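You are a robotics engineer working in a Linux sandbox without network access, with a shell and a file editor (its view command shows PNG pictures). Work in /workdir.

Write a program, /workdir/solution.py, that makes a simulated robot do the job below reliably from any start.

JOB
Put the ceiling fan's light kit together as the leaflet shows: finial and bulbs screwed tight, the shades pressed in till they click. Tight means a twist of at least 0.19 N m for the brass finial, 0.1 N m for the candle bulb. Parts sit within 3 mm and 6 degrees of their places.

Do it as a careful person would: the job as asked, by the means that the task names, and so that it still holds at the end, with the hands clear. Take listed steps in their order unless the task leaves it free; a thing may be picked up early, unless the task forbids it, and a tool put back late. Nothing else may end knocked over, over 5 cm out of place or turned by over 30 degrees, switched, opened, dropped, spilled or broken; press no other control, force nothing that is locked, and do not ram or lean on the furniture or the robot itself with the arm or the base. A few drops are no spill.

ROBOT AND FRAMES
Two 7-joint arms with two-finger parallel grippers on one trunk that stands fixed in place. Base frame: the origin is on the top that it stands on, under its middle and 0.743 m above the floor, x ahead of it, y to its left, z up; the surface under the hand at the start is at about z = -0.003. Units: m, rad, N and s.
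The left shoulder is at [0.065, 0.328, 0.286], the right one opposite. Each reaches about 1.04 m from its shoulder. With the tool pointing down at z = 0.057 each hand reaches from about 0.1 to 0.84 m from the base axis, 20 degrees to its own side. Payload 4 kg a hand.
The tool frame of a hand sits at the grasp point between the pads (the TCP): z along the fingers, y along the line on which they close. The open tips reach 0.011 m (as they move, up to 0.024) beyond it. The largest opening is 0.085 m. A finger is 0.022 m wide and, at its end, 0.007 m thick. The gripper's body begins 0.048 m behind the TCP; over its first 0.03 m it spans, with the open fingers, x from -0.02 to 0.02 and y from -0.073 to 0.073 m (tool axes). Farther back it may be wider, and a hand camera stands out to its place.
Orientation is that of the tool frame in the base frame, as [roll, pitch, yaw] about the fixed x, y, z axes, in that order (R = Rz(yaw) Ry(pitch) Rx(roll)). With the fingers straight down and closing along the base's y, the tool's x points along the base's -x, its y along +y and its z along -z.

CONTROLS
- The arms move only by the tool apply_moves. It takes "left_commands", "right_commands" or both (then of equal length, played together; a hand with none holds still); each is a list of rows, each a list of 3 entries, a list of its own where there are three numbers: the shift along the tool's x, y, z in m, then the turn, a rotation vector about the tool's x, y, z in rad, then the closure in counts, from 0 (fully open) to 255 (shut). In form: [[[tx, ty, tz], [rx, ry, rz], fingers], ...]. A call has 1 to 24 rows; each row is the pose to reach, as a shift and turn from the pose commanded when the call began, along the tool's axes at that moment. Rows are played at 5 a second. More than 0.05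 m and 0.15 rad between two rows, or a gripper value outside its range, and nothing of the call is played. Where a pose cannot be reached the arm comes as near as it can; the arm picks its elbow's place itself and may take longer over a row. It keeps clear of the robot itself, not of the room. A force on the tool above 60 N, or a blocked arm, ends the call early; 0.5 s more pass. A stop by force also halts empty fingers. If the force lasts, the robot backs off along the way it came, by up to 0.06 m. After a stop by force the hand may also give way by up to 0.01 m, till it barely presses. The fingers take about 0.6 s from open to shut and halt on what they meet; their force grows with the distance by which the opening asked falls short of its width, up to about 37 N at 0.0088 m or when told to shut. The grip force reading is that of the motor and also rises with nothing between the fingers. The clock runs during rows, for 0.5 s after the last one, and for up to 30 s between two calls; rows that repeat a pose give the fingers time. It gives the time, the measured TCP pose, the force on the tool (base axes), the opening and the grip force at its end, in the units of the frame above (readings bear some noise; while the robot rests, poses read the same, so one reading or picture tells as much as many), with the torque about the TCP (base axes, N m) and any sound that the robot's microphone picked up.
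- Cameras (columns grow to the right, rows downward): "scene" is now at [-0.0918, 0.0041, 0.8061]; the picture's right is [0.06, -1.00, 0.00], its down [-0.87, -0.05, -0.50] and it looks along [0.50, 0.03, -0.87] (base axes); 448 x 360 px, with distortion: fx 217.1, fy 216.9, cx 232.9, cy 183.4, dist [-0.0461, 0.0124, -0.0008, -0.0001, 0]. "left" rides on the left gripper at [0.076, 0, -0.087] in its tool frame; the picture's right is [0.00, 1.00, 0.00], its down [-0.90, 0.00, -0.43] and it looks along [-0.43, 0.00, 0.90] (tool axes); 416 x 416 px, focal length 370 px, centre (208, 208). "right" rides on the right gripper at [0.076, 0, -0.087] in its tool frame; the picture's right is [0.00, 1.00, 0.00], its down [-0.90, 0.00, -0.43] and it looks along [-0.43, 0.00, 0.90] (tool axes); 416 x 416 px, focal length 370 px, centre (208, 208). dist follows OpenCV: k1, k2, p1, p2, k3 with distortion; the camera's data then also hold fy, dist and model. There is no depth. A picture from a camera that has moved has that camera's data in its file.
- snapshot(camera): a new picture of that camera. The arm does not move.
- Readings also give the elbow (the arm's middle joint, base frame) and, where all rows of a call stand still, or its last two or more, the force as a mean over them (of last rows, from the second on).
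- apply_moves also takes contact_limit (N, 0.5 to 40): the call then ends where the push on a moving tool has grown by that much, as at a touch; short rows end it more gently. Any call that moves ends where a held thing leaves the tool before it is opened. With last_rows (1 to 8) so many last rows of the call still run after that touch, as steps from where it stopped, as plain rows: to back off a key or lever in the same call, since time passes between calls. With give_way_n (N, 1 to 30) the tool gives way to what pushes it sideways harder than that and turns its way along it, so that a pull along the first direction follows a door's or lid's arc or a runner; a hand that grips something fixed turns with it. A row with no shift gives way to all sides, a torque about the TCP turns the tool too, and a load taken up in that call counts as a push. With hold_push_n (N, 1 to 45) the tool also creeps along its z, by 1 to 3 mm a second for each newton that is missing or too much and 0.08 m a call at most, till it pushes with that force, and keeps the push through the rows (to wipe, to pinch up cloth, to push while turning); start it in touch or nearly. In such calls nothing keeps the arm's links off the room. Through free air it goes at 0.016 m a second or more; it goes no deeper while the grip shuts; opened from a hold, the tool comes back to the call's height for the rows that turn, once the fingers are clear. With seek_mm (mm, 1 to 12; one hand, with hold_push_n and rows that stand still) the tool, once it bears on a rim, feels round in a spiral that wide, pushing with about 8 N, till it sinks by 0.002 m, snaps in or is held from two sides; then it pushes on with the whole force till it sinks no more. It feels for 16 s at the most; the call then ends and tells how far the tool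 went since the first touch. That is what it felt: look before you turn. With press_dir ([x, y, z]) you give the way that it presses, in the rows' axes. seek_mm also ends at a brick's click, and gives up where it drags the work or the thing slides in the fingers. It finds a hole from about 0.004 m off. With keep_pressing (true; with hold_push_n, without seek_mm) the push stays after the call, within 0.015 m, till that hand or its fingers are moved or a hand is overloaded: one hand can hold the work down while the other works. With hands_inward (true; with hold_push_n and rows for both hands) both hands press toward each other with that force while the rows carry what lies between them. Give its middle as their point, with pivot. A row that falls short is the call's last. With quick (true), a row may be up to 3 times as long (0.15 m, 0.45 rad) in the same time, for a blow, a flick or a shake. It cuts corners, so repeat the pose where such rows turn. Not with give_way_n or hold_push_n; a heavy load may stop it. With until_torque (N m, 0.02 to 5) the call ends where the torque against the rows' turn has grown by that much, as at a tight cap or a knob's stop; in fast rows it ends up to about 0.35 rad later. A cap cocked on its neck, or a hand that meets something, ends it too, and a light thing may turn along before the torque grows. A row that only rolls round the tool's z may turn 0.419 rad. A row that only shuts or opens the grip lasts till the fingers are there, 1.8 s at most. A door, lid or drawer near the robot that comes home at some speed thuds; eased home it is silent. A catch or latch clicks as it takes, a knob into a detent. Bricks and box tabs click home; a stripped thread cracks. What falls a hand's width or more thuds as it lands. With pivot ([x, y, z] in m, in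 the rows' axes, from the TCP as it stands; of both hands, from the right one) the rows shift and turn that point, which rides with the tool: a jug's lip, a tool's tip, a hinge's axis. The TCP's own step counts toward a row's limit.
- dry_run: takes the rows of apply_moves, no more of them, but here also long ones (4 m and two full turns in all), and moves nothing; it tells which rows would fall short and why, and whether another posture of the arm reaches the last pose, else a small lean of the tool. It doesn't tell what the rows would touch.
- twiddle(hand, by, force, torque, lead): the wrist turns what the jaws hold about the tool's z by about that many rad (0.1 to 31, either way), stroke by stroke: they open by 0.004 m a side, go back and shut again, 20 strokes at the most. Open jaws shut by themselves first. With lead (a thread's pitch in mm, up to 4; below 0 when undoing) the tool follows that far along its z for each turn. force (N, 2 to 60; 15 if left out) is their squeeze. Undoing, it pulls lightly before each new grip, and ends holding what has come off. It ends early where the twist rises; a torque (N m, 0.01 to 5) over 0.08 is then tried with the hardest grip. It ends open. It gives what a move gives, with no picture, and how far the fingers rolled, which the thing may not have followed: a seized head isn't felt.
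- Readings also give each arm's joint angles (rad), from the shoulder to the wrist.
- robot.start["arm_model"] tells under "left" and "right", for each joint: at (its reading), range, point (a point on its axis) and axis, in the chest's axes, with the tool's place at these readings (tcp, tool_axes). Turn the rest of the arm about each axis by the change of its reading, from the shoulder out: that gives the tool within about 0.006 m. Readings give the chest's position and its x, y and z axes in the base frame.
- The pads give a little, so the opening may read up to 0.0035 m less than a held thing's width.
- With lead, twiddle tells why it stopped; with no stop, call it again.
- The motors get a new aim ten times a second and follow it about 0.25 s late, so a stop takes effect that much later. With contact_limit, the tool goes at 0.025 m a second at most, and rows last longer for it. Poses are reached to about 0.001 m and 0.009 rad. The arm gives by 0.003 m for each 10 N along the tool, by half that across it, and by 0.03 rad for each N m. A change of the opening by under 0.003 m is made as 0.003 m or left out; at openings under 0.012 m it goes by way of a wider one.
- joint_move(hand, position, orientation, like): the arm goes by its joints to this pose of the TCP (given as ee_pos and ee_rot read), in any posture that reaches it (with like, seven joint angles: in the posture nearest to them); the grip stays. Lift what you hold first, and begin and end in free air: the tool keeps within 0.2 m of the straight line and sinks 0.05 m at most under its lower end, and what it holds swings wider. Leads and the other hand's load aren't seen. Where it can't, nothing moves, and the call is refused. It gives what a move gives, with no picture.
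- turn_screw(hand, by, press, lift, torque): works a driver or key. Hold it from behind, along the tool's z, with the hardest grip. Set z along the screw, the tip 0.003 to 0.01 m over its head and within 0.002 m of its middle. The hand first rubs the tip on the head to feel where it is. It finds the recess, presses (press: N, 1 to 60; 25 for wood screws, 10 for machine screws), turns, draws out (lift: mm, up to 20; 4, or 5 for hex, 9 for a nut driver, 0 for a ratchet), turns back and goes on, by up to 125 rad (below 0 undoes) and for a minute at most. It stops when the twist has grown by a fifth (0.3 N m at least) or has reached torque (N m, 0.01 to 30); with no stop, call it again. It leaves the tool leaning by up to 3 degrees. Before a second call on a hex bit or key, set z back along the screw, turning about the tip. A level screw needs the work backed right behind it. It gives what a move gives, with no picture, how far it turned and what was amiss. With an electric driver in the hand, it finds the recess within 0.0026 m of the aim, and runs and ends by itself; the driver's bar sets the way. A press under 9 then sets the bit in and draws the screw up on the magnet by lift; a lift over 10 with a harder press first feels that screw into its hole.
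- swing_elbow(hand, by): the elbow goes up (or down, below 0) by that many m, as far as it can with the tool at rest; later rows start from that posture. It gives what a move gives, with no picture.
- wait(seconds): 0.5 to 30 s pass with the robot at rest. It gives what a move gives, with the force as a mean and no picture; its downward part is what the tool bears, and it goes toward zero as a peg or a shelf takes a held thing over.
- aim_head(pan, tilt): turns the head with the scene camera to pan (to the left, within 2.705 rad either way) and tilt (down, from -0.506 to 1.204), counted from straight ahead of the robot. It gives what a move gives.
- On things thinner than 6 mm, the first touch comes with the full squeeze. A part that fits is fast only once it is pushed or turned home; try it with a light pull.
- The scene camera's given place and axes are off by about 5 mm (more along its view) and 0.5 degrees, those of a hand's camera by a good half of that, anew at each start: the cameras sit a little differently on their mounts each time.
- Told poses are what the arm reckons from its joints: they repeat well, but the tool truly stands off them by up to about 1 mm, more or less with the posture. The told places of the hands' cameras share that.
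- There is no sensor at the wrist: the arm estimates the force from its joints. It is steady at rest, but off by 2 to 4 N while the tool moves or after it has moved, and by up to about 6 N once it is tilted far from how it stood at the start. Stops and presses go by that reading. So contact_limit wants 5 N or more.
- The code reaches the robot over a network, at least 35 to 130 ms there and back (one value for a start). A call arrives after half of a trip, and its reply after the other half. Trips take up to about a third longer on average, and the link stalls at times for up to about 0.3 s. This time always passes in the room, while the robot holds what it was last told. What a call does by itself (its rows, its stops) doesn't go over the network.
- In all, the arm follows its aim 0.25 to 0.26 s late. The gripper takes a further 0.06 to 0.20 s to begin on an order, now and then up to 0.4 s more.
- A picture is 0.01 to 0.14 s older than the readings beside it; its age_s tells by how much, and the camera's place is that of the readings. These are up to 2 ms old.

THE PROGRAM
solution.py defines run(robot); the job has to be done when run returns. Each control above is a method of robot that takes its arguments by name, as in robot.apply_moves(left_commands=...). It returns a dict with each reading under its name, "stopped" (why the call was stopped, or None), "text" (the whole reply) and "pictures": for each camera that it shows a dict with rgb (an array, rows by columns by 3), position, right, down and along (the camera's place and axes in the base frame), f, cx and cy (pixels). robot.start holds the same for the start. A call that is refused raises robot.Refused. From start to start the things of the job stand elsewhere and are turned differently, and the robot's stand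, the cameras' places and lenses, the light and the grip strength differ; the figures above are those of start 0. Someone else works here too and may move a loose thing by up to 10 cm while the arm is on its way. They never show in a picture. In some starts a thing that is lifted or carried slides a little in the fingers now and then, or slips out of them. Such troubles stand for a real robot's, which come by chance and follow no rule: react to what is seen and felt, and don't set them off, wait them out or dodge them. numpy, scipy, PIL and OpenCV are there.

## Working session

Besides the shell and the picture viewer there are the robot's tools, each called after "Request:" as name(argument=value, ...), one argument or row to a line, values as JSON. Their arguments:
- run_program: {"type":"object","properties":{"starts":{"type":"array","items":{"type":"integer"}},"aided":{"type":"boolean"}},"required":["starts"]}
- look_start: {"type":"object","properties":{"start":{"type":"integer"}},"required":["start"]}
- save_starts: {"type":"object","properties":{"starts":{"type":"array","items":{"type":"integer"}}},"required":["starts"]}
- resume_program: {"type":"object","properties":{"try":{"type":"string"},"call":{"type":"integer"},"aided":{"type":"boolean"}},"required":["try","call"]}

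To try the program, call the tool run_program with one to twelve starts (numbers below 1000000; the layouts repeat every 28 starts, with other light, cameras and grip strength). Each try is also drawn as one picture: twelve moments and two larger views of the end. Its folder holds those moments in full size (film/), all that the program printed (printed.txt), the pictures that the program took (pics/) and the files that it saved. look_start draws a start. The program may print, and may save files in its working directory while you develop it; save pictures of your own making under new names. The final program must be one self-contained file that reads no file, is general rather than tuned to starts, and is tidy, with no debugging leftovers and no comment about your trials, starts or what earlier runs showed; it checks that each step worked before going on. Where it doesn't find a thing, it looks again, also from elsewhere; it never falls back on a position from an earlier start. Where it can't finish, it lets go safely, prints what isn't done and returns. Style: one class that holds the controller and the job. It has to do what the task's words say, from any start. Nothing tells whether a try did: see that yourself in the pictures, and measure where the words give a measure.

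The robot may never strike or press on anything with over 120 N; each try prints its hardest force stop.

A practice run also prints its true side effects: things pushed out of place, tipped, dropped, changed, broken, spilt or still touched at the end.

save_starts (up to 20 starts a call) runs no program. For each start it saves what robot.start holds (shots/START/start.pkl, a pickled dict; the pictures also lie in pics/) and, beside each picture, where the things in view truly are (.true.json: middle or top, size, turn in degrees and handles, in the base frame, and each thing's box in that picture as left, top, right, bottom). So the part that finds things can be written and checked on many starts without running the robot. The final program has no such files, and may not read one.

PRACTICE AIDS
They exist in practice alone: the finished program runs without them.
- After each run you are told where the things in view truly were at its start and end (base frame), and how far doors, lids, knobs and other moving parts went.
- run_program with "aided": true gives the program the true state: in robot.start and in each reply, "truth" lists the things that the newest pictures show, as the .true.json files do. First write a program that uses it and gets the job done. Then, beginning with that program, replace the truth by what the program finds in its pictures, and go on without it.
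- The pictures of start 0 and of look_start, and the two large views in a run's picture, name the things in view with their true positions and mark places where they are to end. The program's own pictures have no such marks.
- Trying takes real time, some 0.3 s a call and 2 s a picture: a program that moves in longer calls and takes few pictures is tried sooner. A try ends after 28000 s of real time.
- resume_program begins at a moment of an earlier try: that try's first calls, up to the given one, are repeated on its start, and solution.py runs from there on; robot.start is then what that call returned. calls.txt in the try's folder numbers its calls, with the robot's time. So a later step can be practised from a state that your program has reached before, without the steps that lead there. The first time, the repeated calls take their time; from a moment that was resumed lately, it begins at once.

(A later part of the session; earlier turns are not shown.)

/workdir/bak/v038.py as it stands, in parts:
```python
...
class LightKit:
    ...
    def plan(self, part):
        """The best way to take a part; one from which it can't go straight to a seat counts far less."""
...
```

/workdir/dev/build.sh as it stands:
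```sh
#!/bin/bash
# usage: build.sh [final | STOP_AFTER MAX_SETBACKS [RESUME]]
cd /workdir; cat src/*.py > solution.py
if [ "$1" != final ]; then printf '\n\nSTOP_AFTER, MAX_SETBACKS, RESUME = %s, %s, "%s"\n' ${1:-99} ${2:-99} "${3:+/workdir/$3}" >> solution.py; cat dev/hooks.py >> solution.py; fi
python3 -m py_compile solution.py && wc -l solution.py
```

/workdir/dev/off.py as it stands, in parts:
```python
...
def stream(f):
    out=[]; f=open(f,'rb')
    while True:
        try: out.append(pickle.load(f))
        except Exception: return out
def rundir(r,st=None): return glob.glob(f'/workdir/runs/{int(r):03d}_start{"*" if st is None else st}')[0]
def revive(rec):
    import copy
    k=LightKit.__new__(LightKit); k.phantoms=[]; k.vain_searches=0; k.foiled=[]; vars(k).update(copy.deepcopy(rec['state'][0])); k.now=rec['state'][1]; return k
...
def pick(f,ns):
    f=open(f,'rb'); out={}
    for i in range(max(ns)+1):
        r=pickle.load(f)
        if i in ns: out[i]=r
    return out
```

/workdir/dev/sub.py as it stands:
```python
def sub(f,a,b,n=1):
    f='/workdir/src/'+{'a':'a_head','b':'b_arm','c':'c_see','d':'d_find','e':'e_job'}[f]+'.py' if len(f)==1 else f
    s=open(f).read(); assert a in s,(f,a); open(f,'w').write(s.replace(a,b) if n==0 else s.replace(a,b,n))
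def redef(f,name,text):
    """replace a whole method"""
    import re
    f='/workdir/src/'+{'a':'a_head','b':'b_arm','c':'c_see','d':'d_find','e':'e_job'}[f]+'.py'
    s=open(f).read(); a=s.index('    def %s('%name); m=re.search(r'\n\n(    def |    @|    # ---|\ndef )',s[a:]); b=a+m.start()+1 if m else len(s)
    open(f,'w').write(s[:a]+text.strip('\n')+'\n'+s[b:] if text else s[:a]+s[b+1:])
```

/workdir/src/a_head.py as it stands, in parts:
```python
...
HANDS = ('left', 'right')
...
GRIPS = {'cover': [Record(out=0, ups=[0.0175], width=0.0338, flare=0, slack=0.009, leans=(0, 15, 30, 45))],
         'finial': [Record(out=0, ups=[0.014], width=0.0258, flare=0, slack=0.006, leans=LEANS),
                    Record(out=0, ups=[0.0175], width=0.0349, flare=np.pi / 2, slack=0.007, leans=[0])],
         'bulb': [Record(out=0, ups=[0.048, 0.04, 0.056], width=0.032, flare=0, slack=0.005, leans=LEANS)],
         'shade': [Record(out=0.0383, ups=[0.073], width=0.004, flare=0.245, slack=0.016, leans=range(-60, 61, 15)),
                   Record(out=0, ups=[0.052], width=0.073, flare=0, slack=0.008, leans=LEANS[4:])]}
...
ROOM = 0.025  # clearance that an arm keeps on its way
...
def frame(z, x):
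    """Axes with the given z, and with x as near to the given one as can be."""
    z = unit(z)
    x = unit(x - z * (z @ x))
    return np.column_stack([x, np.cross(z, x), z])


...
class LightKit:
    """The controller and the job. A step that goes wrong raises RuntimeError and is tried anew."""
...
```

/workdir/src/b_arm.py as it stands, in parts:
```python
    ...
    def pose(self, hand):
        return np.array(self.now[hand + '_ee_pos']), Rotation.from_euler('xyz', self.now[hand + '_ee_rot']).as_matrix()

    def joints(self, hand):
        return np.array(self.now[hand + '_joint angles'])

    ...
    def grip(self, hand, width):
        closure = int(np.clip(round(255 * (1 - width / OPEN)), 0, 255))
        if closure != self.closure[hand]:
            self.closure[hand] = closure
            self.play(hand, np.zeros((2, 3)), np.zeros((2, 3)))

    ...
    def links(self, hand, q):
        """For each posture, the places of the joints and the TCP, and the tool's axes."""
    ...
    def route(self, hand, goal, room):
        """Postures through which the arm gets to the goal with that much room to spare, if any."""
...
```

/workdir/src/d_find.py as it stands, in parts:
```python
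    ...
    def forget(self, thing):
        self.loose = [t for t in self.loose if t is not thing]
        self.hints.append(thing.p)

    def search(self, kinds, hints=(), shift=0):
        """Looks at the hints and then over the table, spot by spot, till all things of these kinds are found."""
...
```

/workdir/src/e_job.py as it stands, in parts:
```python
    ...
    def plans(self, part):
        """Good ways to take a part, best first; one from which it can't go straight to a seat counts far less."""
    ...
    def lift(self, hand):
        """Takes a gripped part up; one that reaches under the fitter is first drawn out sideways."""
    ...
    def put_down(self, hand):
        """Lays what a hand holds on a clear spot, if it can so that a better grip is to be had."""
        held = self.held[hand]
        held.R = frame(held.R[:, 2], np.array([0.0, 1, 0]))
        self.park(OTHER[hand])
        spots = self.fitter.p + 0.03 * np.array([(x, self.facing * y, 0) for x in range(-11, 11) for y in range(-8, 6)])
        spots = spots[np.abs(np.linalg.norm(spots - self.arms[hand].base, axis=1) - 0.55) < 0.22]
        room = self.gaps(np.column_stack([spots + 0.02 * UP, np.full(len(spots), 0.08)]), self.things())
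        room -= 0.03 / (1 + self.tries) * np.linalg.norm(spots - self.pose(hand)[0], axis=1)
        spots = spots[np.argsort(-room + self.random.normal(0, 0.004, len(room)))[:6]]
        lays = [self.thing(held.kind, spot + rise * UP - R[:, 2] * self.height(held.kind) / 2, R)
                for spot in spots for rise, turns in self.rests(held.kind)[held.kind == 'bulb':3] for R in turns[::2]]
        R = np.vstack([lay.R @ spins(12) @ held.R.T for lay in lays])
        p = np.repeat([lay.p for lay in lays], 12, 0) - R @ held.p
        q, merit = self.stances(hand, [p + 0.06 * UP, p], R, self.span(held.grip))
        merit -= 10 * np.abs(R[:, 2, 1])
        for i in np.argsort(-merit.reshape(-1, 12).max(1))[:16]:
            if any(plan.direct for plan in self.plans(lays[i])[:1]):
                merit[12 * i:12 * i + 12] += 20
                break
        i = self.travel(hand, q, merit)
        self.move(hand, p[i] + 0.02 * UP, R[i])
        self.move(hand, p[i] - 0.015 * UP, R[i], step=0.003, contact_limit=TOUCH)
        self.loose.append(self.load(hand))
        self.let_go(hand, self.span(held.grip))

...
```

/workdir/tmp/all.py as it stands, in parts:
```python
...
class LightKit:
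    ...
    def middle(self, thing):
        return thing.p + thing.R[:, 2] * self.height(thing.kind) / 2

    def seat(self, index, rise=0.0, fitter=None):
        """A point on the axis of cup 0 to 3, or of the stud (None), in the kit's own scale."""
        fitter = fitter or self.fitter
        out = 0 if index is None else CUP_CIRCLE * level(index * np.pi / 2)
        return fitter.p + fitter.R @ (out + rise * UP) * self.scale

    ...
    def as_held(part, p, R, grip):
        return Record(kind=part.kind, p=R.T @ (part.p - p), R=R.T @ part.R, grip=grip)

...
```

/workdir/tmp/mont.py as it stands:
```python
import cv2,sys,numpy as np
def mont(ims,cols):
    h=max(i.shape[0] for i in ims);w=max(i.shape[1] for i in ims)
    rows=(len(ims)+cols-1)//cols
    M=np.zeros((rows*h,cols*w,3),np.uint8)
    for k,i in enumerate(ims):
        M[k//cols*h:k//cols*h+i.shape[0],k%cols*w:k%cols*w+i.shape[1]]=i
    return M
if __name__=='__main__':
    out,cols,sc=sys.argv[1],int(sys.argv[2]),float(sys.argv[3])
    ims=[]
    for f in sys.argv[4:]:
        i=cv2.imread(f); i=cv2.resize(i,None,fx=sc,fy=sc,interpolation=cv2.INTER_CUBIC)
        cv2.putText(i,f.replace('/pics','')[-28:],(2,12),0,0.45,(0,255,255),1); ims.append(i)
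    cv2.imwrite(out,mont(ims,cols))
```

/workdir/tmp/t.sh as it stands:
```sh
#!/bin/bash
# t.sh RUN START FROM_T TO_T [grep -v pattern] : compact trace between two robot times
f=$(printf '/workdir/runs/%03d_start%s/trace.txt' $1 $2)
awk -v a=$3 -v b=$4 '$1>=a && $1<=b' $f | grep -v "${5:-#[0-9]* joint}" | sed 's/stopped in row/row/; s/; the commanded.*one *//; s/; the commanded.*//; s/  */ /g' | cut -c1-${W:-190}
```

```bash
cd /workdir && W=170 tmp/t.sh 52 166 0 2000 '#[0-9]\| off \|snap\|fitter <\|refit' | sed -n 1,110p
```

```text
 0.0 0 >get_ready
 31.1 6 found <fitter [ 0.5648 -0.0943 0.05 ] [0.75 0.67 0. ] 0.65>
 31.1 15 found <leaflet [0.6652 0.074 0.0504] [-1. -0.09 0. ] 0.60>
 31.1 15 found <leaflet [0.6308 0.0707 0.0498] [-1. -0.09 0. ] 0.37>
 31.1 15 found <leaflet [0.5577 0.064 0.0508] [-1. -0.09 0. ] 0.36>
 83.6 17 >search [..]
 96.6 28 found no board
 96.6 29 found no cover
 96.6 35 found <shade [ 0.3131 -0.284 0.0422] [ 0. -0. 1.] 0.88>
 96.6 35 found <shade [ 0.1892 -0.1227 0.0424] [-0. 0. 1.] 0.86>
 96.6 35 found <shade [ 0.1674 -0.2547 0.0421] [-0. -0. 1.] 0.86>
 96.6 35 found <shade [ 0.3218 -0.1507 0.0422] [ 0. -0. 1.] 0.85>
 96.6 37 found no bulb
 96.6 49 found no board
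 96.6 54 found <finial [ 0.0787 -0.4002 0.0078] [-0.02 -1. 0. ] 0.52>
 135.0 66 found <board [ 0.7729 -0.2376 -0.0017] [-0.99 0.1 0. ] 0.68>
 135.0 66 found <board [ 0.7775 -0.1917 -0.0018] [ 0.99 -0.1 0. ] 0.56>
 135.0 68 found <cover [ 0.7283 -0.315 0.0119] [0.01 0.02 1. ] 0.80>
 135.0 72 found <bulb [ 0.7247 -0.124 0.0163] [-0.83 0.56 0.07] 0.79>
 135.0 72 found <bulb [ 0.7354 -0.2494 0.0449] [-0.01 0.02 1. ] 0.78>
 135.0 72 found <bulb [ 0.8427 -0.2603 0.0158] [ 0.57 -0.82 0.05] 0.76>
 135.0 72 found <bulb [ 0.8148 -0.146 0.016 ] [-1. 0.02 0.03] 0.76>
 156.0 72 STEP at call 40 scale 1.016 table -0.0071
 156.0 72 >secure_bulb
 156.0 72 >fetch <bulb [ 0.8427 -0.2603 0.0158] [ 0.57 -0.82 0.05] 0.76>
 156.0 73 plans <bulb [ 0.8427 -0.2603 0.0158] [ 0.57 -0.82 0.05] 0.76> 7 [plan(8.0 right direct=True z=[ 0.23 0.09 -0.97] lean=90)]
 167.8 73 plans <bulb [ 0.8429 -0.2604 0.0155] [ 0.58 -0.81 0.06] 0.79> 7 [plan(9.0 right direct=True z=[ 0.23 0.09 -0.97] lean=90)]
 180.6 73 >put_down right
 180.6 74 plans <bulb [0.3253 0.147 0.0129] [0.31 0.95 0. ] 0.00> 10 [plan(15.2 right direct=True z=[-0.08 -0.25 -0.97] lean=75)]
 180.6 75 !call Refused('it found no way there; nothing moved')
 200.8 75 >let_go right 0.0435
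 204.1 75 STEP at call 60 scale 1.016 table -0.0071
 204.1 75 >fetch <cover [ 0.7283 -0.315 0.0119] [0.01 0.02 1. ] 0.80>
 204.1 75 plans <cover [ 0.7283 -0.315 0.0119] [0.01 0.02 1. ] 0.80> 2 [plan(17.9 right direct=True z=[-0.01 -0.02 -1. ] lean=0)]
 220.7 77 plans <cover [ 0.7286 -0.3151 0.0107] [0.01 0.03 1. ] 0.77> 4 [plan(18.4 right direct=True z=[-0.01 -0.03 -1. ] lean=0)]
 234.0 77 >set_in right
 273.3 88 measure_load right [v21 v22 v23] -> <cover [ 0.5657 -0.0922 0.1041] [-0.02 -0.01 1. ] 0.67>
 281.2 88 has_dropped <cover [ 0.5653 -0.0929 0.0531] [0. 0. 1.] 0.00> None -> True
 281.2 88 gauge <cover [ 0.565 -0.0929 0.0524] [-0. -0.01 1. ] 0.55> None [v24] -> True
 281.2 88 has_dropped <cover [ 0.565 -0.0929 0.0524] [-0. -0.01 1. ] 0.55> None -> True
 281.2 88 >let_go right 0.0453
 284.3 89 gauge <cover [ 0.565 -0.0927 0.0524] [-0.01 0.02 1. ] 0.62> None [v25] -> True
 284.3 89 has_dropped <cover [ 0.565 -0.0927 0.0524] [-0.01 0.02 1. ] 0.62> None -> True
 284.3 89 STEP at call 94 scale 1.016 table -0.0071
 284.3 89 STEP at call 94 scale 1.016 table -0.0071
 284.3 89 >fetch <finial [ 0.0787 -0.4002 0.0078] [-0.02 -1. 0. ] 0.52>
 284.3 89 plans <finial [ 0.0787 -0.4002 0.0078] [-0.02 -1. 0. ] 0.52> 1 [plan(10.3 right direct=True z=[ 0.02 0.71 -0.71] lean=45)]
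 311.1 92 found no finial
 311.1 92 STEP at call 105 scale 1.016 table -0.0071
 311.1 92 >search [finial] [[ 0.0791 -0.3825 0.0077] [ 0.7282 -0.3153 -0.0007]] [0.0131 0.0266]
 338.6 97 found no finial
 364.6 100 found <bulb [ 0.7164 -0.1365 0.0163] [-0.88 0.48 0.01] 0.79>
 364.6 104 found <finial [ 0.7622 -0.1972 0.0106] [ 0.7 0.71 -0.03] 0.66>
 374.9 104 >fetch <finial [ 0.7622 -0.1972 0.0106] [ 0.7 0.71 -0.03] 0.66>
 374.9 104 plans <finial [ 0.7622 -0.1972 0.0106] [ 0.7 0.71 -0.03] 0.66> 2 [plan(-37.5 right direct=False z=[-0.01 0.34 -0.94] lean=105)]
 388.8 105 plans <finial [ 0.763 -0.1966 0.0115] [0.7 0.71 0.01] 0.77> 2 [plan(-42.1 right direct=False z=[ 0.1 0.28 -0.95] lean=105)]
 404.8 105 !fetch RuntimeError('the fingers did not get round the finial')
 404.8 105 >take_stock
 404.8 105 >withdraw
 404.8 105 >let_go right 0.0323
 427.0 106 STEP at call 139 scale 1.016 table -0.0071
 427.0 106 >search [finial] [[ 0.7505 -0.2094 0.0114] [ 0.7608 -0.1482 0.0132]] [-0.0071 0.0187]
 433.8 111 found <finial [ 0.7609 -0.1977 0.0106] [ 0.67 0.73 -0.14] 0.61>
 441.1 111 >fetch <finial [ 0.7609 -0.1977 0.0106] [ 0.67 0.73 -0.14] 0.61>
 441.1 111 plans <finial [ 0.7609 -0.1977 0.0106] [ 0.67 0.73 -0.14] 0.61> 6 [plan(-40.0 right direct=False z=[ 0.36 -0.16 -0.92] lean=105)]
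 463.7 112 plans <finial [ 0.7632 -0.1969 0.0117] [0.71 0.7 0.01] 0.76> 3 [plan(-35.8 right direct=True z=[ 0.2 -0.18 -0.96] lean=90)]
 486.2 112 !fetch RuntimeError('the fingers did not get round the finial')
 486.2 112 >take_stock
 486.2 112 >withdraw
 486.2 112 >let_go right 0.0319
 525.6 113 STEP at call 173 scale 1.016 table -0.0071
 525.6 113 >search [finial] [[ 0.7503 -0.2093 0.0114] [ 0.7505 -0.2094 0.0114]] [-0.0198 0.0014]
 531.7 118 found <finial [ 0.7622 -0.1965 0.0127] [ 0.7 0.72 -0. ] 0.67>
 539.3 118 >fetch <finial [ 0.7622 -0.1965 0.0127] [ 0.7 0.72 -0. ] 0.67>
 539.3 118 plans <finial [ 0.7622 -0.1965 0.0127] [ 0.7 0.72 -0. ] 0.67> 4 [plan(-42.1 right direct=True z=[ 0.09 -0.09 -0.99] lean=90)]
 550.9 119 plans <finial [ 0.7629 -0.197 0.0121] [0.7 0.71 0.02] 0.79> 2 [plan(-48.8 right direct=False z=[ 0.11 0.28 -0.95] lean=105)]
 573.6 119 !fetch RuntimeError('the fingers did not get round the finial')
 573.6 119 >take_stock
 573.6 119 >withdraw
 573.6 119 >let_go right 0.0328
 595.8 119 STEP at call 201 scale 1.016 table -0.0071
 595.8 119 >search [finial] [[ 0.7505 -0.2095 0.0121] [ 0.7503 -0.2093 0.0114]] [0.0131 0.0071]
 602.6 124 found <finial [ 0.7604 -0.1982 0.01 ] [ 0.68 0.72 -0.16] 0.57>
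 610.6 124 >fetch <finial [ 0.7604 -0.1982 0.01 ] [ 0.68 0.72 -0.16] 0.57>
 610.6 124 plans <finial [ 0.7604 -0.1982 0.01 ] [ 0.68 0.72 -0.16] 0.57> 6 [plan(-42.8 right direct=True z=[ 0.08 -0.29 -0.95] lean=90)]
 621.7 125 plans <finial [ 0.7625 -0.1967 0.0117] [0.7 0.71 0.01] 0.75> 2 [plan(-44.4 right direct=True z=[ 0.19 -0.18 -0.97] lean=90)]
 646.9 126 !fetch RuntimeError('the fingers did not get round the finial')
 646.9 126 >take_stock
 646.9 126 >withdraw
 646.9 126 >let_go right 0.0323
 679.7 126 STEP at call 232 scale 1.016 table -0.0071
 679.7 126 >search [finial] [[ 0.7502 -0.2093 0.0114] [ 0.7505 -0.2095 0.0121]] [ 0.0021 -0.0151]
 688.2 131 found <finial [ 0.7622 -0.1968 0.0121] [ 0.7 0.72 -0.02] 0.62>
 695.7 131 >fetch <finial [ 0.7622 -0.1968 0.0121] [ 0.7 0.72 -0.02] 0.62>
 695.7 131 plans <finial [ 0.7622 -0.1968 0.0121] [ 0.7 0.72 -0.02] 0.62> 3 [plan(-46.4 right direct=False z=[-0.01 0.34 -0.94] lean=105)]
 710.3 132 plans <finial [ 0.7631 -0.1967 0.0118] [0.7 0.71 0.01] 0.77> 4 [plan(-54.2 right direct=False z=[ 0.37 0.02 -0.93] lean=105)]
 728.4 132 !fetch RuntimeError('the fingers did not get round the finial')
 728.4 132 >take_stock
 728.4 132 >withdraw
 728.4 132 >let_go right 0.0323
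 750.5 133 STEP at call 261 scale 1.016 table -0.0071
 750.5 133 >search [finial] [[ 0.7504 -0.2093 0.0115] [ 0.7502 -0.2093 0.0114]] [0.0265 0.0076]
 756.6 138 found <finial [ 0.7616 -0.1971 0.0114] [0.67 0.71 0.23] 0.60>
 764.1 138 >fetch <finial [ 0.7616 -0.1971 0.0114] [0.67 0.71 0.23] 0.60>
 764.1 138 plans <finial [ 0.7616 -0.1971 0.0114] [0.67 0.71 0.23] 0.60> 2 [plan(-39.7 right direct=True z=[-0.03 0.34 -0.94] lean=90)]
 778.8 139 plans <finial [ 0.763 -0.1967 0.0118] [0.7 0.71 0.01] 0.77> 4 [plan(-56.9 right direct=True z=[ 0.19 -0.17 -0.97] lean=90)]
 797.8 139 !fetch RuntimeError('the fingers did not get round the finial')
 797.8 139 >take_stock
 797.8 139 >withdraw
 797.8 139 >let_go right 0.0323
```

```bash
cd /workdir && grep -n "snap" runs/052_start166/trace.txt | sed -n 28,45p | cut -c1-120; cat tmp/sv.py
```

```text
170: 311.1    90  snap right v27 [-0.058 -0.401  0.15 ] [ 0.7   0.   -0.72]
176: 326.4    92  snap right v28 [ 0.183 -0.457  0.445] [-0.22  0.16 -0.96]
179: 338.6    92  snap right v29 [-0.154 -0.383  0.4  ] [ 0.5  -0.   -0.87]
184: 359.1    97  snap right v30 [ 0.604 -0.313  0.446] [ 0.27 -0.   -0.96]
186: 364.6    97  snap right v31 [ 0.729 -0.081  0.4  ] [-0.   -0.5  -0.87]
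197: 381.4   104  snap right v32 [ 0.65  -0.115  0.151] [ 0.57 -0.41 -0.72]
200: 388.8   104  snap right v33 [ 0.844 -0.308  0.152] [-0.41  0.56 -0.72]
209: 393.6   105  snap right v34 [ 0.802 -0.19   0.192] [-0.21 -0.03 -0.98]
228: 415.2   105  snap right v35 [ 0.529 -0.206  0.487] [ 0.08  0.26 -0.96]
231: 422.0   105  snap right v36 [0.496 0.121 0.443] [ 0.15 -0.48 -0.87]
237: 430.1   106  snap right v37 [ 0.712 -0.088  0.445] [ 0.08 -0.25 -0.96]
239: 433.8   106  snap right v38 [ 0.752 -0.442  0.4  ] [-0.    0.5  -0.87]
251: 450.8   111  snap right v39 [ 0.623 -0.197  0.152] [ 0.7   0.   -0.72]
255: 463.7   111  snap right v40 [ 0.843 -0.308  0.152] [-0.41  0.56 -0.72]
264: 476.2   112  snap right v41 [ 0.783 -0.116  0.17 ] [-0.13 -0.46 -0.88]
289: 513.4   112  snap right v42 [ 0.469 -0.162  0.488] [ 0.21  0.16 -0.96]
291: 520.7   112  snap right v43 [0.566 0.132 0.443] [-0.   -0.5  -0.87]
297: 529.0   113  snap right v44 [ 0.751 -0.083  0.446] [-0.   -0.27 -0.96]
# sv.py RUN START cols zoom n1 n2 ... : views with the beliefs held at the NEXT snapshot (suffix 'b' = before, 'r' = raw)
exec(open('/workdir/dev/off.py').read())
S=stream(rundir(sys.argv[1],sys.argv[2])+'/views.pkl'); ims=[]
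for a in sys.argv[5:]:
    n=int(a.rstrip('br')); v=view(S[n]); k=revive(S[n if a[-1]=='b' else min(n+1,len(S)-1)]); k.now=S[n]['state'][1]
    T=[] if a[-1]=='r' else [t for t in k.things() if t.kind not in('mast','column')]+[k.load(h) for h in HANDS if k.held[h]]
    ims.append(draw(k,v,T,float(sys.argv[4]),label=f'v{n} {v.hand}'))
cv2.imwrite('/workdir/tmp/v.png',mont(ims,int(sys.argv[3])))
```

```bash
cd /workdir && python3 tmp/sv.py 52 166 3 1.3 32r 33r 34r && cat > tmp/o1.py <<'EOF'
exec(open('/workdir/dev/off.py').read())
def pf(k,x):
    R=x.part.R@x.held.R.T
    return 'plan(%.1f %s direct=%s z=%s y=%s w=%.4f)'%(x.worth,x.hand,x.direct,np.round(R[:,2],2),np.round(R[:,1],2),x.held.grip.width)
for st,n in ((166,34),(166,41)):
    S=pick(rundir(52,st)+'/views.pkl',[n]); k=revive(S[n]); k.tries=0
    for t in k.loose:
        if t.kind in('finial','bulb'):
            t0=time.time(); P=k.plans(t)
            print(t.kind,k.middle(t),t.R[:,2],'%.1fs'%(time.time()-t0)); [print('    ',pf(k,x)) for x in P[:4 if t.kind=='finial' else 1]]
EOF
python3 tmp/o1.py
```

```text
bulb [ 0.7349 -0.2487  0.0453] [ 0.0141 -0.0186  0.9997] 0.8s
     plan(20.2 right direct=True z=[ 0.08  0.35 -0.93] y=[ 0.97 -0.26 -0.02] w=0.0320)
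bulb [ 0.8157 -0.1389  0.015 ] [-0.9991  0.0265  0.0316] 0.3s
     plan(11.7 right direct=True z=[ 0.68 -0.22 -0.7 ] y=[-0.02 -0.96  0.28] w=0.0320)
bulb [0.3253 0.1464 0.0101] [0.3092 0.951  0.0008] 0.3s
     plan(15.2 right direct=True z=[-0.08 -0.24 -0.97] y=[ 0.95 -0.31 -0.  ] w=0.0320)
bulb [ 0.7169 -0.1367  0.0154] [-0.8844  0.4633  0.0569] 0.4s
     plan(15.8 right direct=True z=[ 0.17 -0.11 -0.98] y=[-0.46 -0.89  0.02] w=0.0320)
finial [ 0.763  -0.1966  0.0115] [0.6994 0.7145 0.0146] 0.2s
     plan(1.4 right direct=False z=[ 0.28 -0.26 -0.92] y=[0.7  0.71 0.01] w=0.0349)
     plan(1.3 right direct=False z=[ 0.37 -0.34 -0.87] y=[-0.7  -0.71 -0.01] w=0.0349)
     plan(0.5 left direct=False z=[ 0.44 -0.42 -0.79] y=[-0.7  -0.71 -0.01] w=0.0349)
     plan(-7.4 left direct=False z=[ 0.44 -0.42 -0.79] y=[0.7  0.71 0.01] w=0.0349)
bulb [ 0.7355 -0.2494  0.0455] [-0.0065  0.0233  0.9997] 0.7s
     plan(19.1 right direct=True z=[ 0.28  0.19 -0.94] y=[ 0.61 -0.79  0.02] w=0.0320)
bulb [ 0.8156 -0.1395  0.0156] [-0.9987  0.037   0.0348] 0.4s
     plan(11.7 right direct=True z=[ 0.68 -0.22 -0.7 ] y=[-0.03 -0.96  0.28] w=0.0320)
bulb [0.3253 0.1464 0.0101] [0.3092 0.951  0.0008] 0.3s
     plan(14.6 right direct=True z=[-0.08 -0.24 -0.97] y=[ 0.95 -0.31 -0.  ] w=0.0320)
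bulb [ 0.7167 -0.1366  0.0167] [-0.878   0.4778  0.0303] 0.3s
     plan(15.7 right direct=True z=[ 0.34 -0.2  -0.92] y=[-0.48 -0.88  0.02] w=0.0320)
finial [ 0.7632 -0.1969  0.0117] [0.7118 0.7022 0.0145] 0.2s
     plan(1.3 right direct=False z=[ 0.36 -0.35 -0.86] y=[-0.71 -0.7  -0.01] w=0.0349)
     plan(0.6 right direct=False z=[ 0.28 -0.27 -0.92] y=[0.71 0.7  0.01] w=0.0349)
     plan(0.4 left direct=False z=[ 0.44 -0.43 -0.79] y=[-0.71 -0.7  -0.01] w=0.0349)
     plan(-9.4 left direct=False z=[ 0.44 -0.43 -0.79] y=[0.71 0.7  0.01] w=0.0349)
```

View /workdir/tmp/v.png

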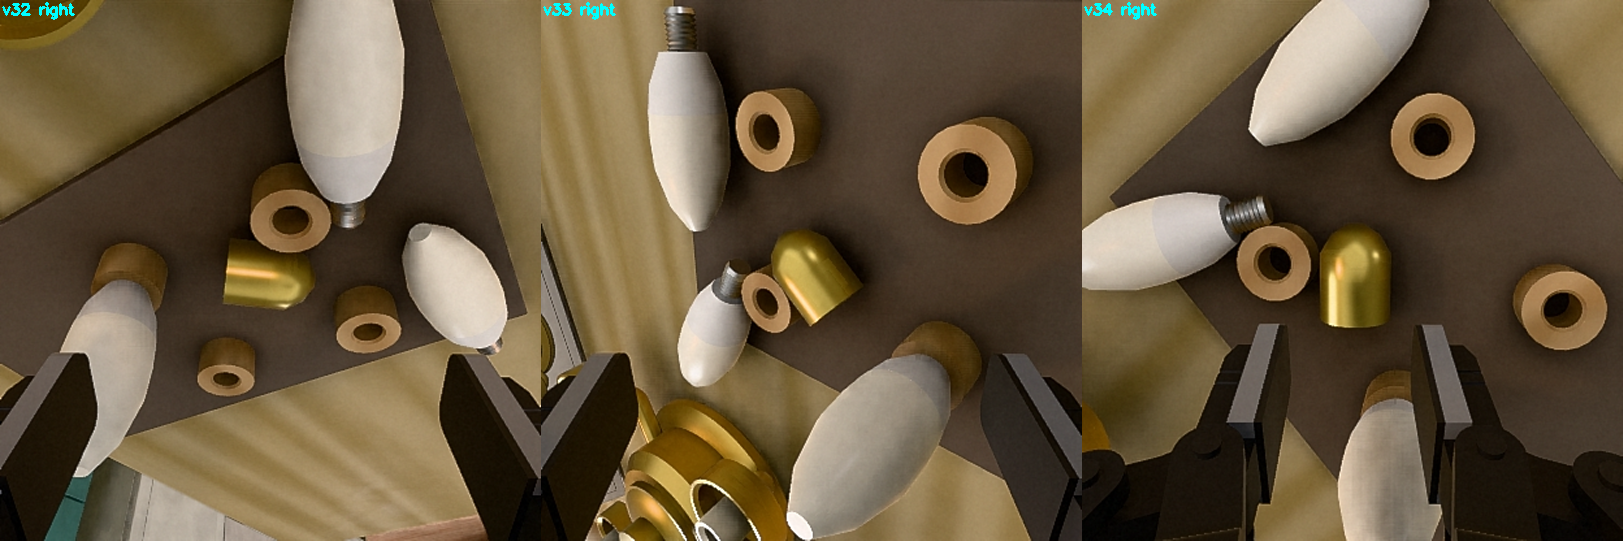

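```bash
cd /workdir && cat > tmp/ed2.py <<'EOF'
import sys; sys.path.insert(0,'/workdir/dev')
from sub import *
sub('e','held.R = frame(held.R[:, 2], np.array([0.0, 1, 0]))','held.R = frame(held.R[:, 2], np.array([0.01, 1, 0]))')
sub('e','''        merit -= 10 * np.abs(R[:, 2, 1])
''','''        slopes = np.arcsin(np.clip(R[:, 2] @ held.R[:, 2], -1, 1))
        merit -= 10 * np.abs(R[:, 2, 1]) + 40 * np.abs(np.sin(2 * slopes))
''')
EOF
python3 tmp/ed2.py && cat > tmp/o2.py <<'EOF'
exec(open('/workdir/dev/off.py').read())
class Stop(Exception): pass
def trav(k,hand,q,merit):
    i=np.argmax(merit); j,R=k.links(hand,q[[i]]); print('finite',np.isfinite(merit).sum(),'best',merit[i],'tcp',j[0,7],'toolz',R[0][:,2],'axis',R[0]@k.held[hand].R[:,2])
    t0=time.time(); w=k.route(hand,q[i],ROOM); print('route',len(w),'%.1fs'%(time.time()-t0)); raise Stop
LightKit.travel=trav; LightKit.park=lambda k,h:None
S=stream(rundir(52,26)+'/views.pkl')
for r in S[::-1]:
    k=revive(r)
    if any(k.held.values()): break
hand=[h for h in HANDS if k.held[h]][0]; print(r['n'],hand,k.held[hand].kind,k.held[hand].R[:,2],k.held[hand].p)
t0=time.time()
try: k.put_down(hand)
except Stop: print('%.1fs'%(time.time()-t0))
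S=pick(rundir(52,166)+'/views.pkl',[34]); k=revive(S[34]); k.tries=0
f=[t for t in k.loose if t.kind=='finial'][0]; P=k.plans(f)[0]; k.held[P.hand]=P.held; k.forget(f); t0=time.time()
try: k.put_down(P.hand)
except Stop: print('%.1fs'%(time.time()-t0))
EOF
python3 tmp/o2.py; grep -n "STEP\|>fetch\|#20[0-9] " runs/052_start48/trace.txt | cut -c1-170 | sed -n 1,40p
```

```text
73 right bulb [ 0.0004  0.011  -0.9999] [-0.0002 -0.001   0.0573]
finite 30 best -11.06207667561354 tcp [0.2475 0.023  0.0816] toolz [-0.8287  0.381  -0.41  ] axis [ 0.8331 -0.3709  0.4104]
route 1 0.0s
0.5s
finite 210 best 19.574116592656768 tcp [ 0.3586 -0.0041  0.0856] toolz [-0.433  0.25  -0.866] axis [-0.5   -0.866 -0.   ]
route 2 0.0s
0.3s
84: 187.9    55 STEP at call 56 scale 0.994 table -0.0083
86: 187.9    55  >fetch <bulb [0.2185 0.0829 0.0158] [-0.8  -0.59  0.06] 0.71>
116: 223.3    57 STEP at call 73 scale 0.994 table -0.0083
117: 223.3    57 >fetch <cover [0.3291 0.2745 0.0122] [-0.   -0.02  1.  ] 0.78>
133: 242.8    58 STEP at call 82 scale 0.994 table -0.0083
149: 269.6    70 >fetch <cover [0.3169 0.2492 0.0094] [0.03 0.04 1.  ] 0.82>
204: 335.8    76 STEP at call 119 scale 0.994 table -0.0083
205: 335.8    76 STEP at call 119 scale 0.994 table -0.0083
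206: 335.8    76 >fetch <finial [0.2547 0.2698 0.0142] [-0.03 -0.03  1.  ] 0.76>
260: 409.3    82 STEP at call 152 scale 0.994 table -0.0083
316: 543.2    85 STEP at call 198 scale 0.994 table -0.0083
321: 543.2    86 >fetch <bulb [0.4631 0.1098 0.0087] [0.63 0.77 0.04] 0.78>
325: 554.1    87  #201 joint l [0.507, 0.1411, 0.1107]  dq 0.02 q[ 0.23  0.76 -0.02  1.44 -0.26  1.16 -0.74]  
330: 556.4    88  #203 apply l [0.507, 0.1412, 0.1106]  F[-0.7, -0.6, 0.3] M-0.06 w0.0368 rows2  
331: 557.9    88  #204 joint l [0.4909, 0.1456, 0.0711]  dq 0.00 q[ 0.09  0.87  0.    1.51 -0.52  1.17 -0.69]  
334: 558.9    88  #206 apply l [0.4841, 0.1404, 0.06]  F[-1.5, -1.9, 1.3] M0.19 w0.0368 rows1  
336: 561.5    88  #207 apply l [0.4699, 0.1206, 0.0213]  F[-0.4, -2.2, 1.4] M0.22 w0.0368 rows10  
338: 562.7    88  #208 apply l [0.4701, 0.1207, 0.0215]  F[-0.4, -2.1, 2.0] M0.24 w0.0315 rows2  
339: 564.3    88  #209 apply l [0.4696, 0.121, 0.0827]  F[0.5, 0.9, -0.9] M0.09 w0.0315 rows5  
362: 616.9    94 STEP at call 223 scale 0.994 table -0.0083
396: 652.0    98 STEP at call 241 scale 0.994 table -0.0083
442: 750.8   100 STEP at call 275 scale 0.994 table -0.0083
446: 750.8   101 >fetch <bulb [ 0.2576 -0.036   0.0087] [-0.5   0.87 -0.  ] 0.00>
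501: 828.3   108 STEP at call 306 scale 0.994 table -0.0083
551: 924.5   110 STEP at call 343 scale 0.994 table -0.0083
554: 924.5   110 >fetch <bulb [0.1623 0.2529 0.0071] [-0.67 -0.74  0.06] 0.74>
638:1054.1   123 STEP at call 391 scale 0.994 table -0.0083
690:1152.6   125 STEP at call 431 scale 0.994 table -0.0083
691:1152.6   125 >fetch <bulb [0.3438 0.1704 0.0129] [0.76 0.65 0.06] 0.82>
707:1183.9   127 STEP at call 440 scale 0.994 table -0.0083
717:1203.4   131 >fetch <bulb [0.3417 0.1714 0.0089] [0.74 0.67 0.05] 0.61>
758:1266.6   142 STEP at call 468 scale 0.994 table -0.0083
768:1293.7   154 >fetch <bulb [0.3431 0.1669 0.0173] [0.77 0.64 0.01] 0.68>
807:1369.4   165 STEP at call 498 scale 0.994 table -0.0083
818:1397.9   177 >fetch <bulb [0.4472 0.1397 0.0105] [0.81 0.58 0.07] 0.76>
872:1469.6   183 STEP at call 537 scale 0.994 table -0.0083
922:1574.8   185 STEP at call 575 scale 0.994 table -0.0083
927:1574.8   187 >fetch <shade [0.7556 0.2321 0.038 ] [0. 0. 1.] 0.76>
936:1595.7   190 STEP at call 580 scale 0.994 table -0.0083
940:1595.7   191 >fetch <shade [0.9353 0.2239 0.0371] [ 0.01 -0.    1.  ] 0.61>
```

```bash
cd /workdir && sed -n 321,340p runs/052_start48/trace.txt | cut -c1-170; grep "^208 " runs/052_start48/joints.txt | cut -c1-200; cat > tmp/o3.py <<'EOF'
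exec(open('/workdir/dev/off.py').read())
import re
line=[l for l in open(rundir(52,48)+'/joints.txt') if l.startswith('208 ')][0]
q=np.array(re.search(r'\[(.*?)\]',line).group(1).split(),float)
n=int(sys.argv[1])
k=revive(pick(rundir(52,48)+'/views.pkl',[n])[n])
j,R=k.links('left',q[None])
k.now['left_joint angles']=q; k.now['left_ee_pos']=j[0,7]; k.now['left_ee_rot']=Rotation.from_matrix(R[0]).as_euler('xyz'); k.now['left_gripper_width']=0.0315
part=min([t for t in k.loose if t.kind=='bulb'],key=lambda t:np.linalg.norm(k.middle(t)-j[0,7])); k.forget(part)
k.held['left']=k.as_held(part,*k.pose('left'),GRIPS['bulb'][0])
LightKit.move=lambda k,h,p,R,**kw:print('move',p-k.pose(h)[0],kw)
print(k.fitter.p,[k.seat(i) for i in range(4)],part.p,part.R[:,2])
t0=time.time(); k.lift('left'); print(time.time()-t0)
EOF
n=$(sed -n 321,340p runs/052_start48/trace.txt | grep snap | tail -1 | sed 's/.* v\([0-9]*\) .*/\1/'); python3 tmp/o3.py $n
```

```text
 543.2    86 >fetch <bulb [0.4631 0.1098 0.0087] [0.63 0.77 0.04] 0.78>
 543.2    87  plans <bulb [0.4631 0.1098 0.0087] [0.63 0.77 0.04] 0.78> 14 [plan(15.7 left direct=True z=[-0.35 -0.41 -0.84] lean=55)]
 548.6    87  #199 joint l [0.4685, 0.1801, 0.0991]  dq 0.01 q[-0.06  0.74 -0.01  1.75 -0.68  1.06 -2.26]  
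 548.6    87  snap left v50 [0.415 0.257 0.169] [ 0.21 -0.66 -0.72]
 554.1    87  #201 joint l [0.507, 0.1411, 0.1107]  dq 0.02 q[ 0.23  0.76 -0.02  1.44 -0.26  1.16 -0.74]  
 554.1    87  snap left v51 [0.589 0.2   0.169] [-0.57 -0.41 -0.72]
 554.1    87  refit <bulb [0.462  0.1114 0.0091] [0.62 0.78 0.05] 0.59> [v50 v51] True
 554.1    87  refit <bulb [0.4608 0.1106 0.0078] [0.62 0.78 0.03] 0.59> [v50 v51] True
 554.1    88  plans <bulb [0.4608 0.1106 0.0078] [0.62 0.78 0.03] 0.59> 12 [plan(15.7 left direct=True z=[-0.35 -0.43 -0.83] lean=55)]
 556.4    88  #203 apply l [0.507, 0.1412, 0.1106]  F[-0.7, -0.6, 0.3] M-0.06 w0.0368 rows2  
 557.9    88  #204 joint l [0.4909, 0.1456, 0.0711]  dq 0.00 q[ 0.09  0.87  0.    1.51 -0.52  1.17 -0.69]  
 557.9    88  snap left v52 [0.561 0.234 0.102] [-0.53 -0.67 -0.52]
 557.9    88  refit <bulb [0.4612 0.1111 0.0081] [0.62 0.78 0.05] 0.68> [v50 v51 v52] True
 558.9    88  #206 apply l [0.4841, 0.1404, 0.06]  F[-1.5, -1.9, 1.3] M0.19 w0.0368 rows1  
 558.9    88     off [-0.7  0.4  0.2]
 561.5    88  #207 apply l [0.4699, 0.1206, 0.0213]  F[-0.4, -2.2, 1.4] M0.22 w0.0368 rows10  
 561.5    88     off [ 0.2 -0.9 -0.4]
 562.7    88  #208 apply l [0.4701, 0.1207, 0.0215]  F[-0.4, -2.1, 2.0] M0.24 w0.0315 rows2  
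 564.3    88  #209 apply l [0.4696, 0.121, 0.0827]  F[0.5, 0.9, -0.9] M0.09 w0.0315 rows5  
 564.3    88     off [-0.5  0.3  1.2]
208 l [ 0.143  0.929 -0.019  1.588 -0.555  1.007 -0.665] [0.394, 0.287, 0.538] [-0.337 -0.413 -0.846] ["left joints allow a turn about the tool's z of: [5.061, -2.793]"]
[ 0.523   0.023  -0.0085] [array([ 0.5635,  0.1075, -0.0085]), array([ 0.4385,  0.0635, -0.0085]), array([ 0.4825, -0.0615, -0.0085]), array([ 0.6074, -0.0175, -0.0085])] [0.4344 0.0771 0.0066] [0.619  0.7849 0.0263]
move [-0.015  0.026  0.005] {'step': 0.005}
move [-0.015  0.026  0.06 ] {'step': 0.012}
0.09419536590576172
```

```bash
cd /workdir && dev/build.sh 99 14 && cat src/*.py > bak/v053.py && awk 'length>120' src/*.py | wc -l
```

```text
1516 solution.py
0
```

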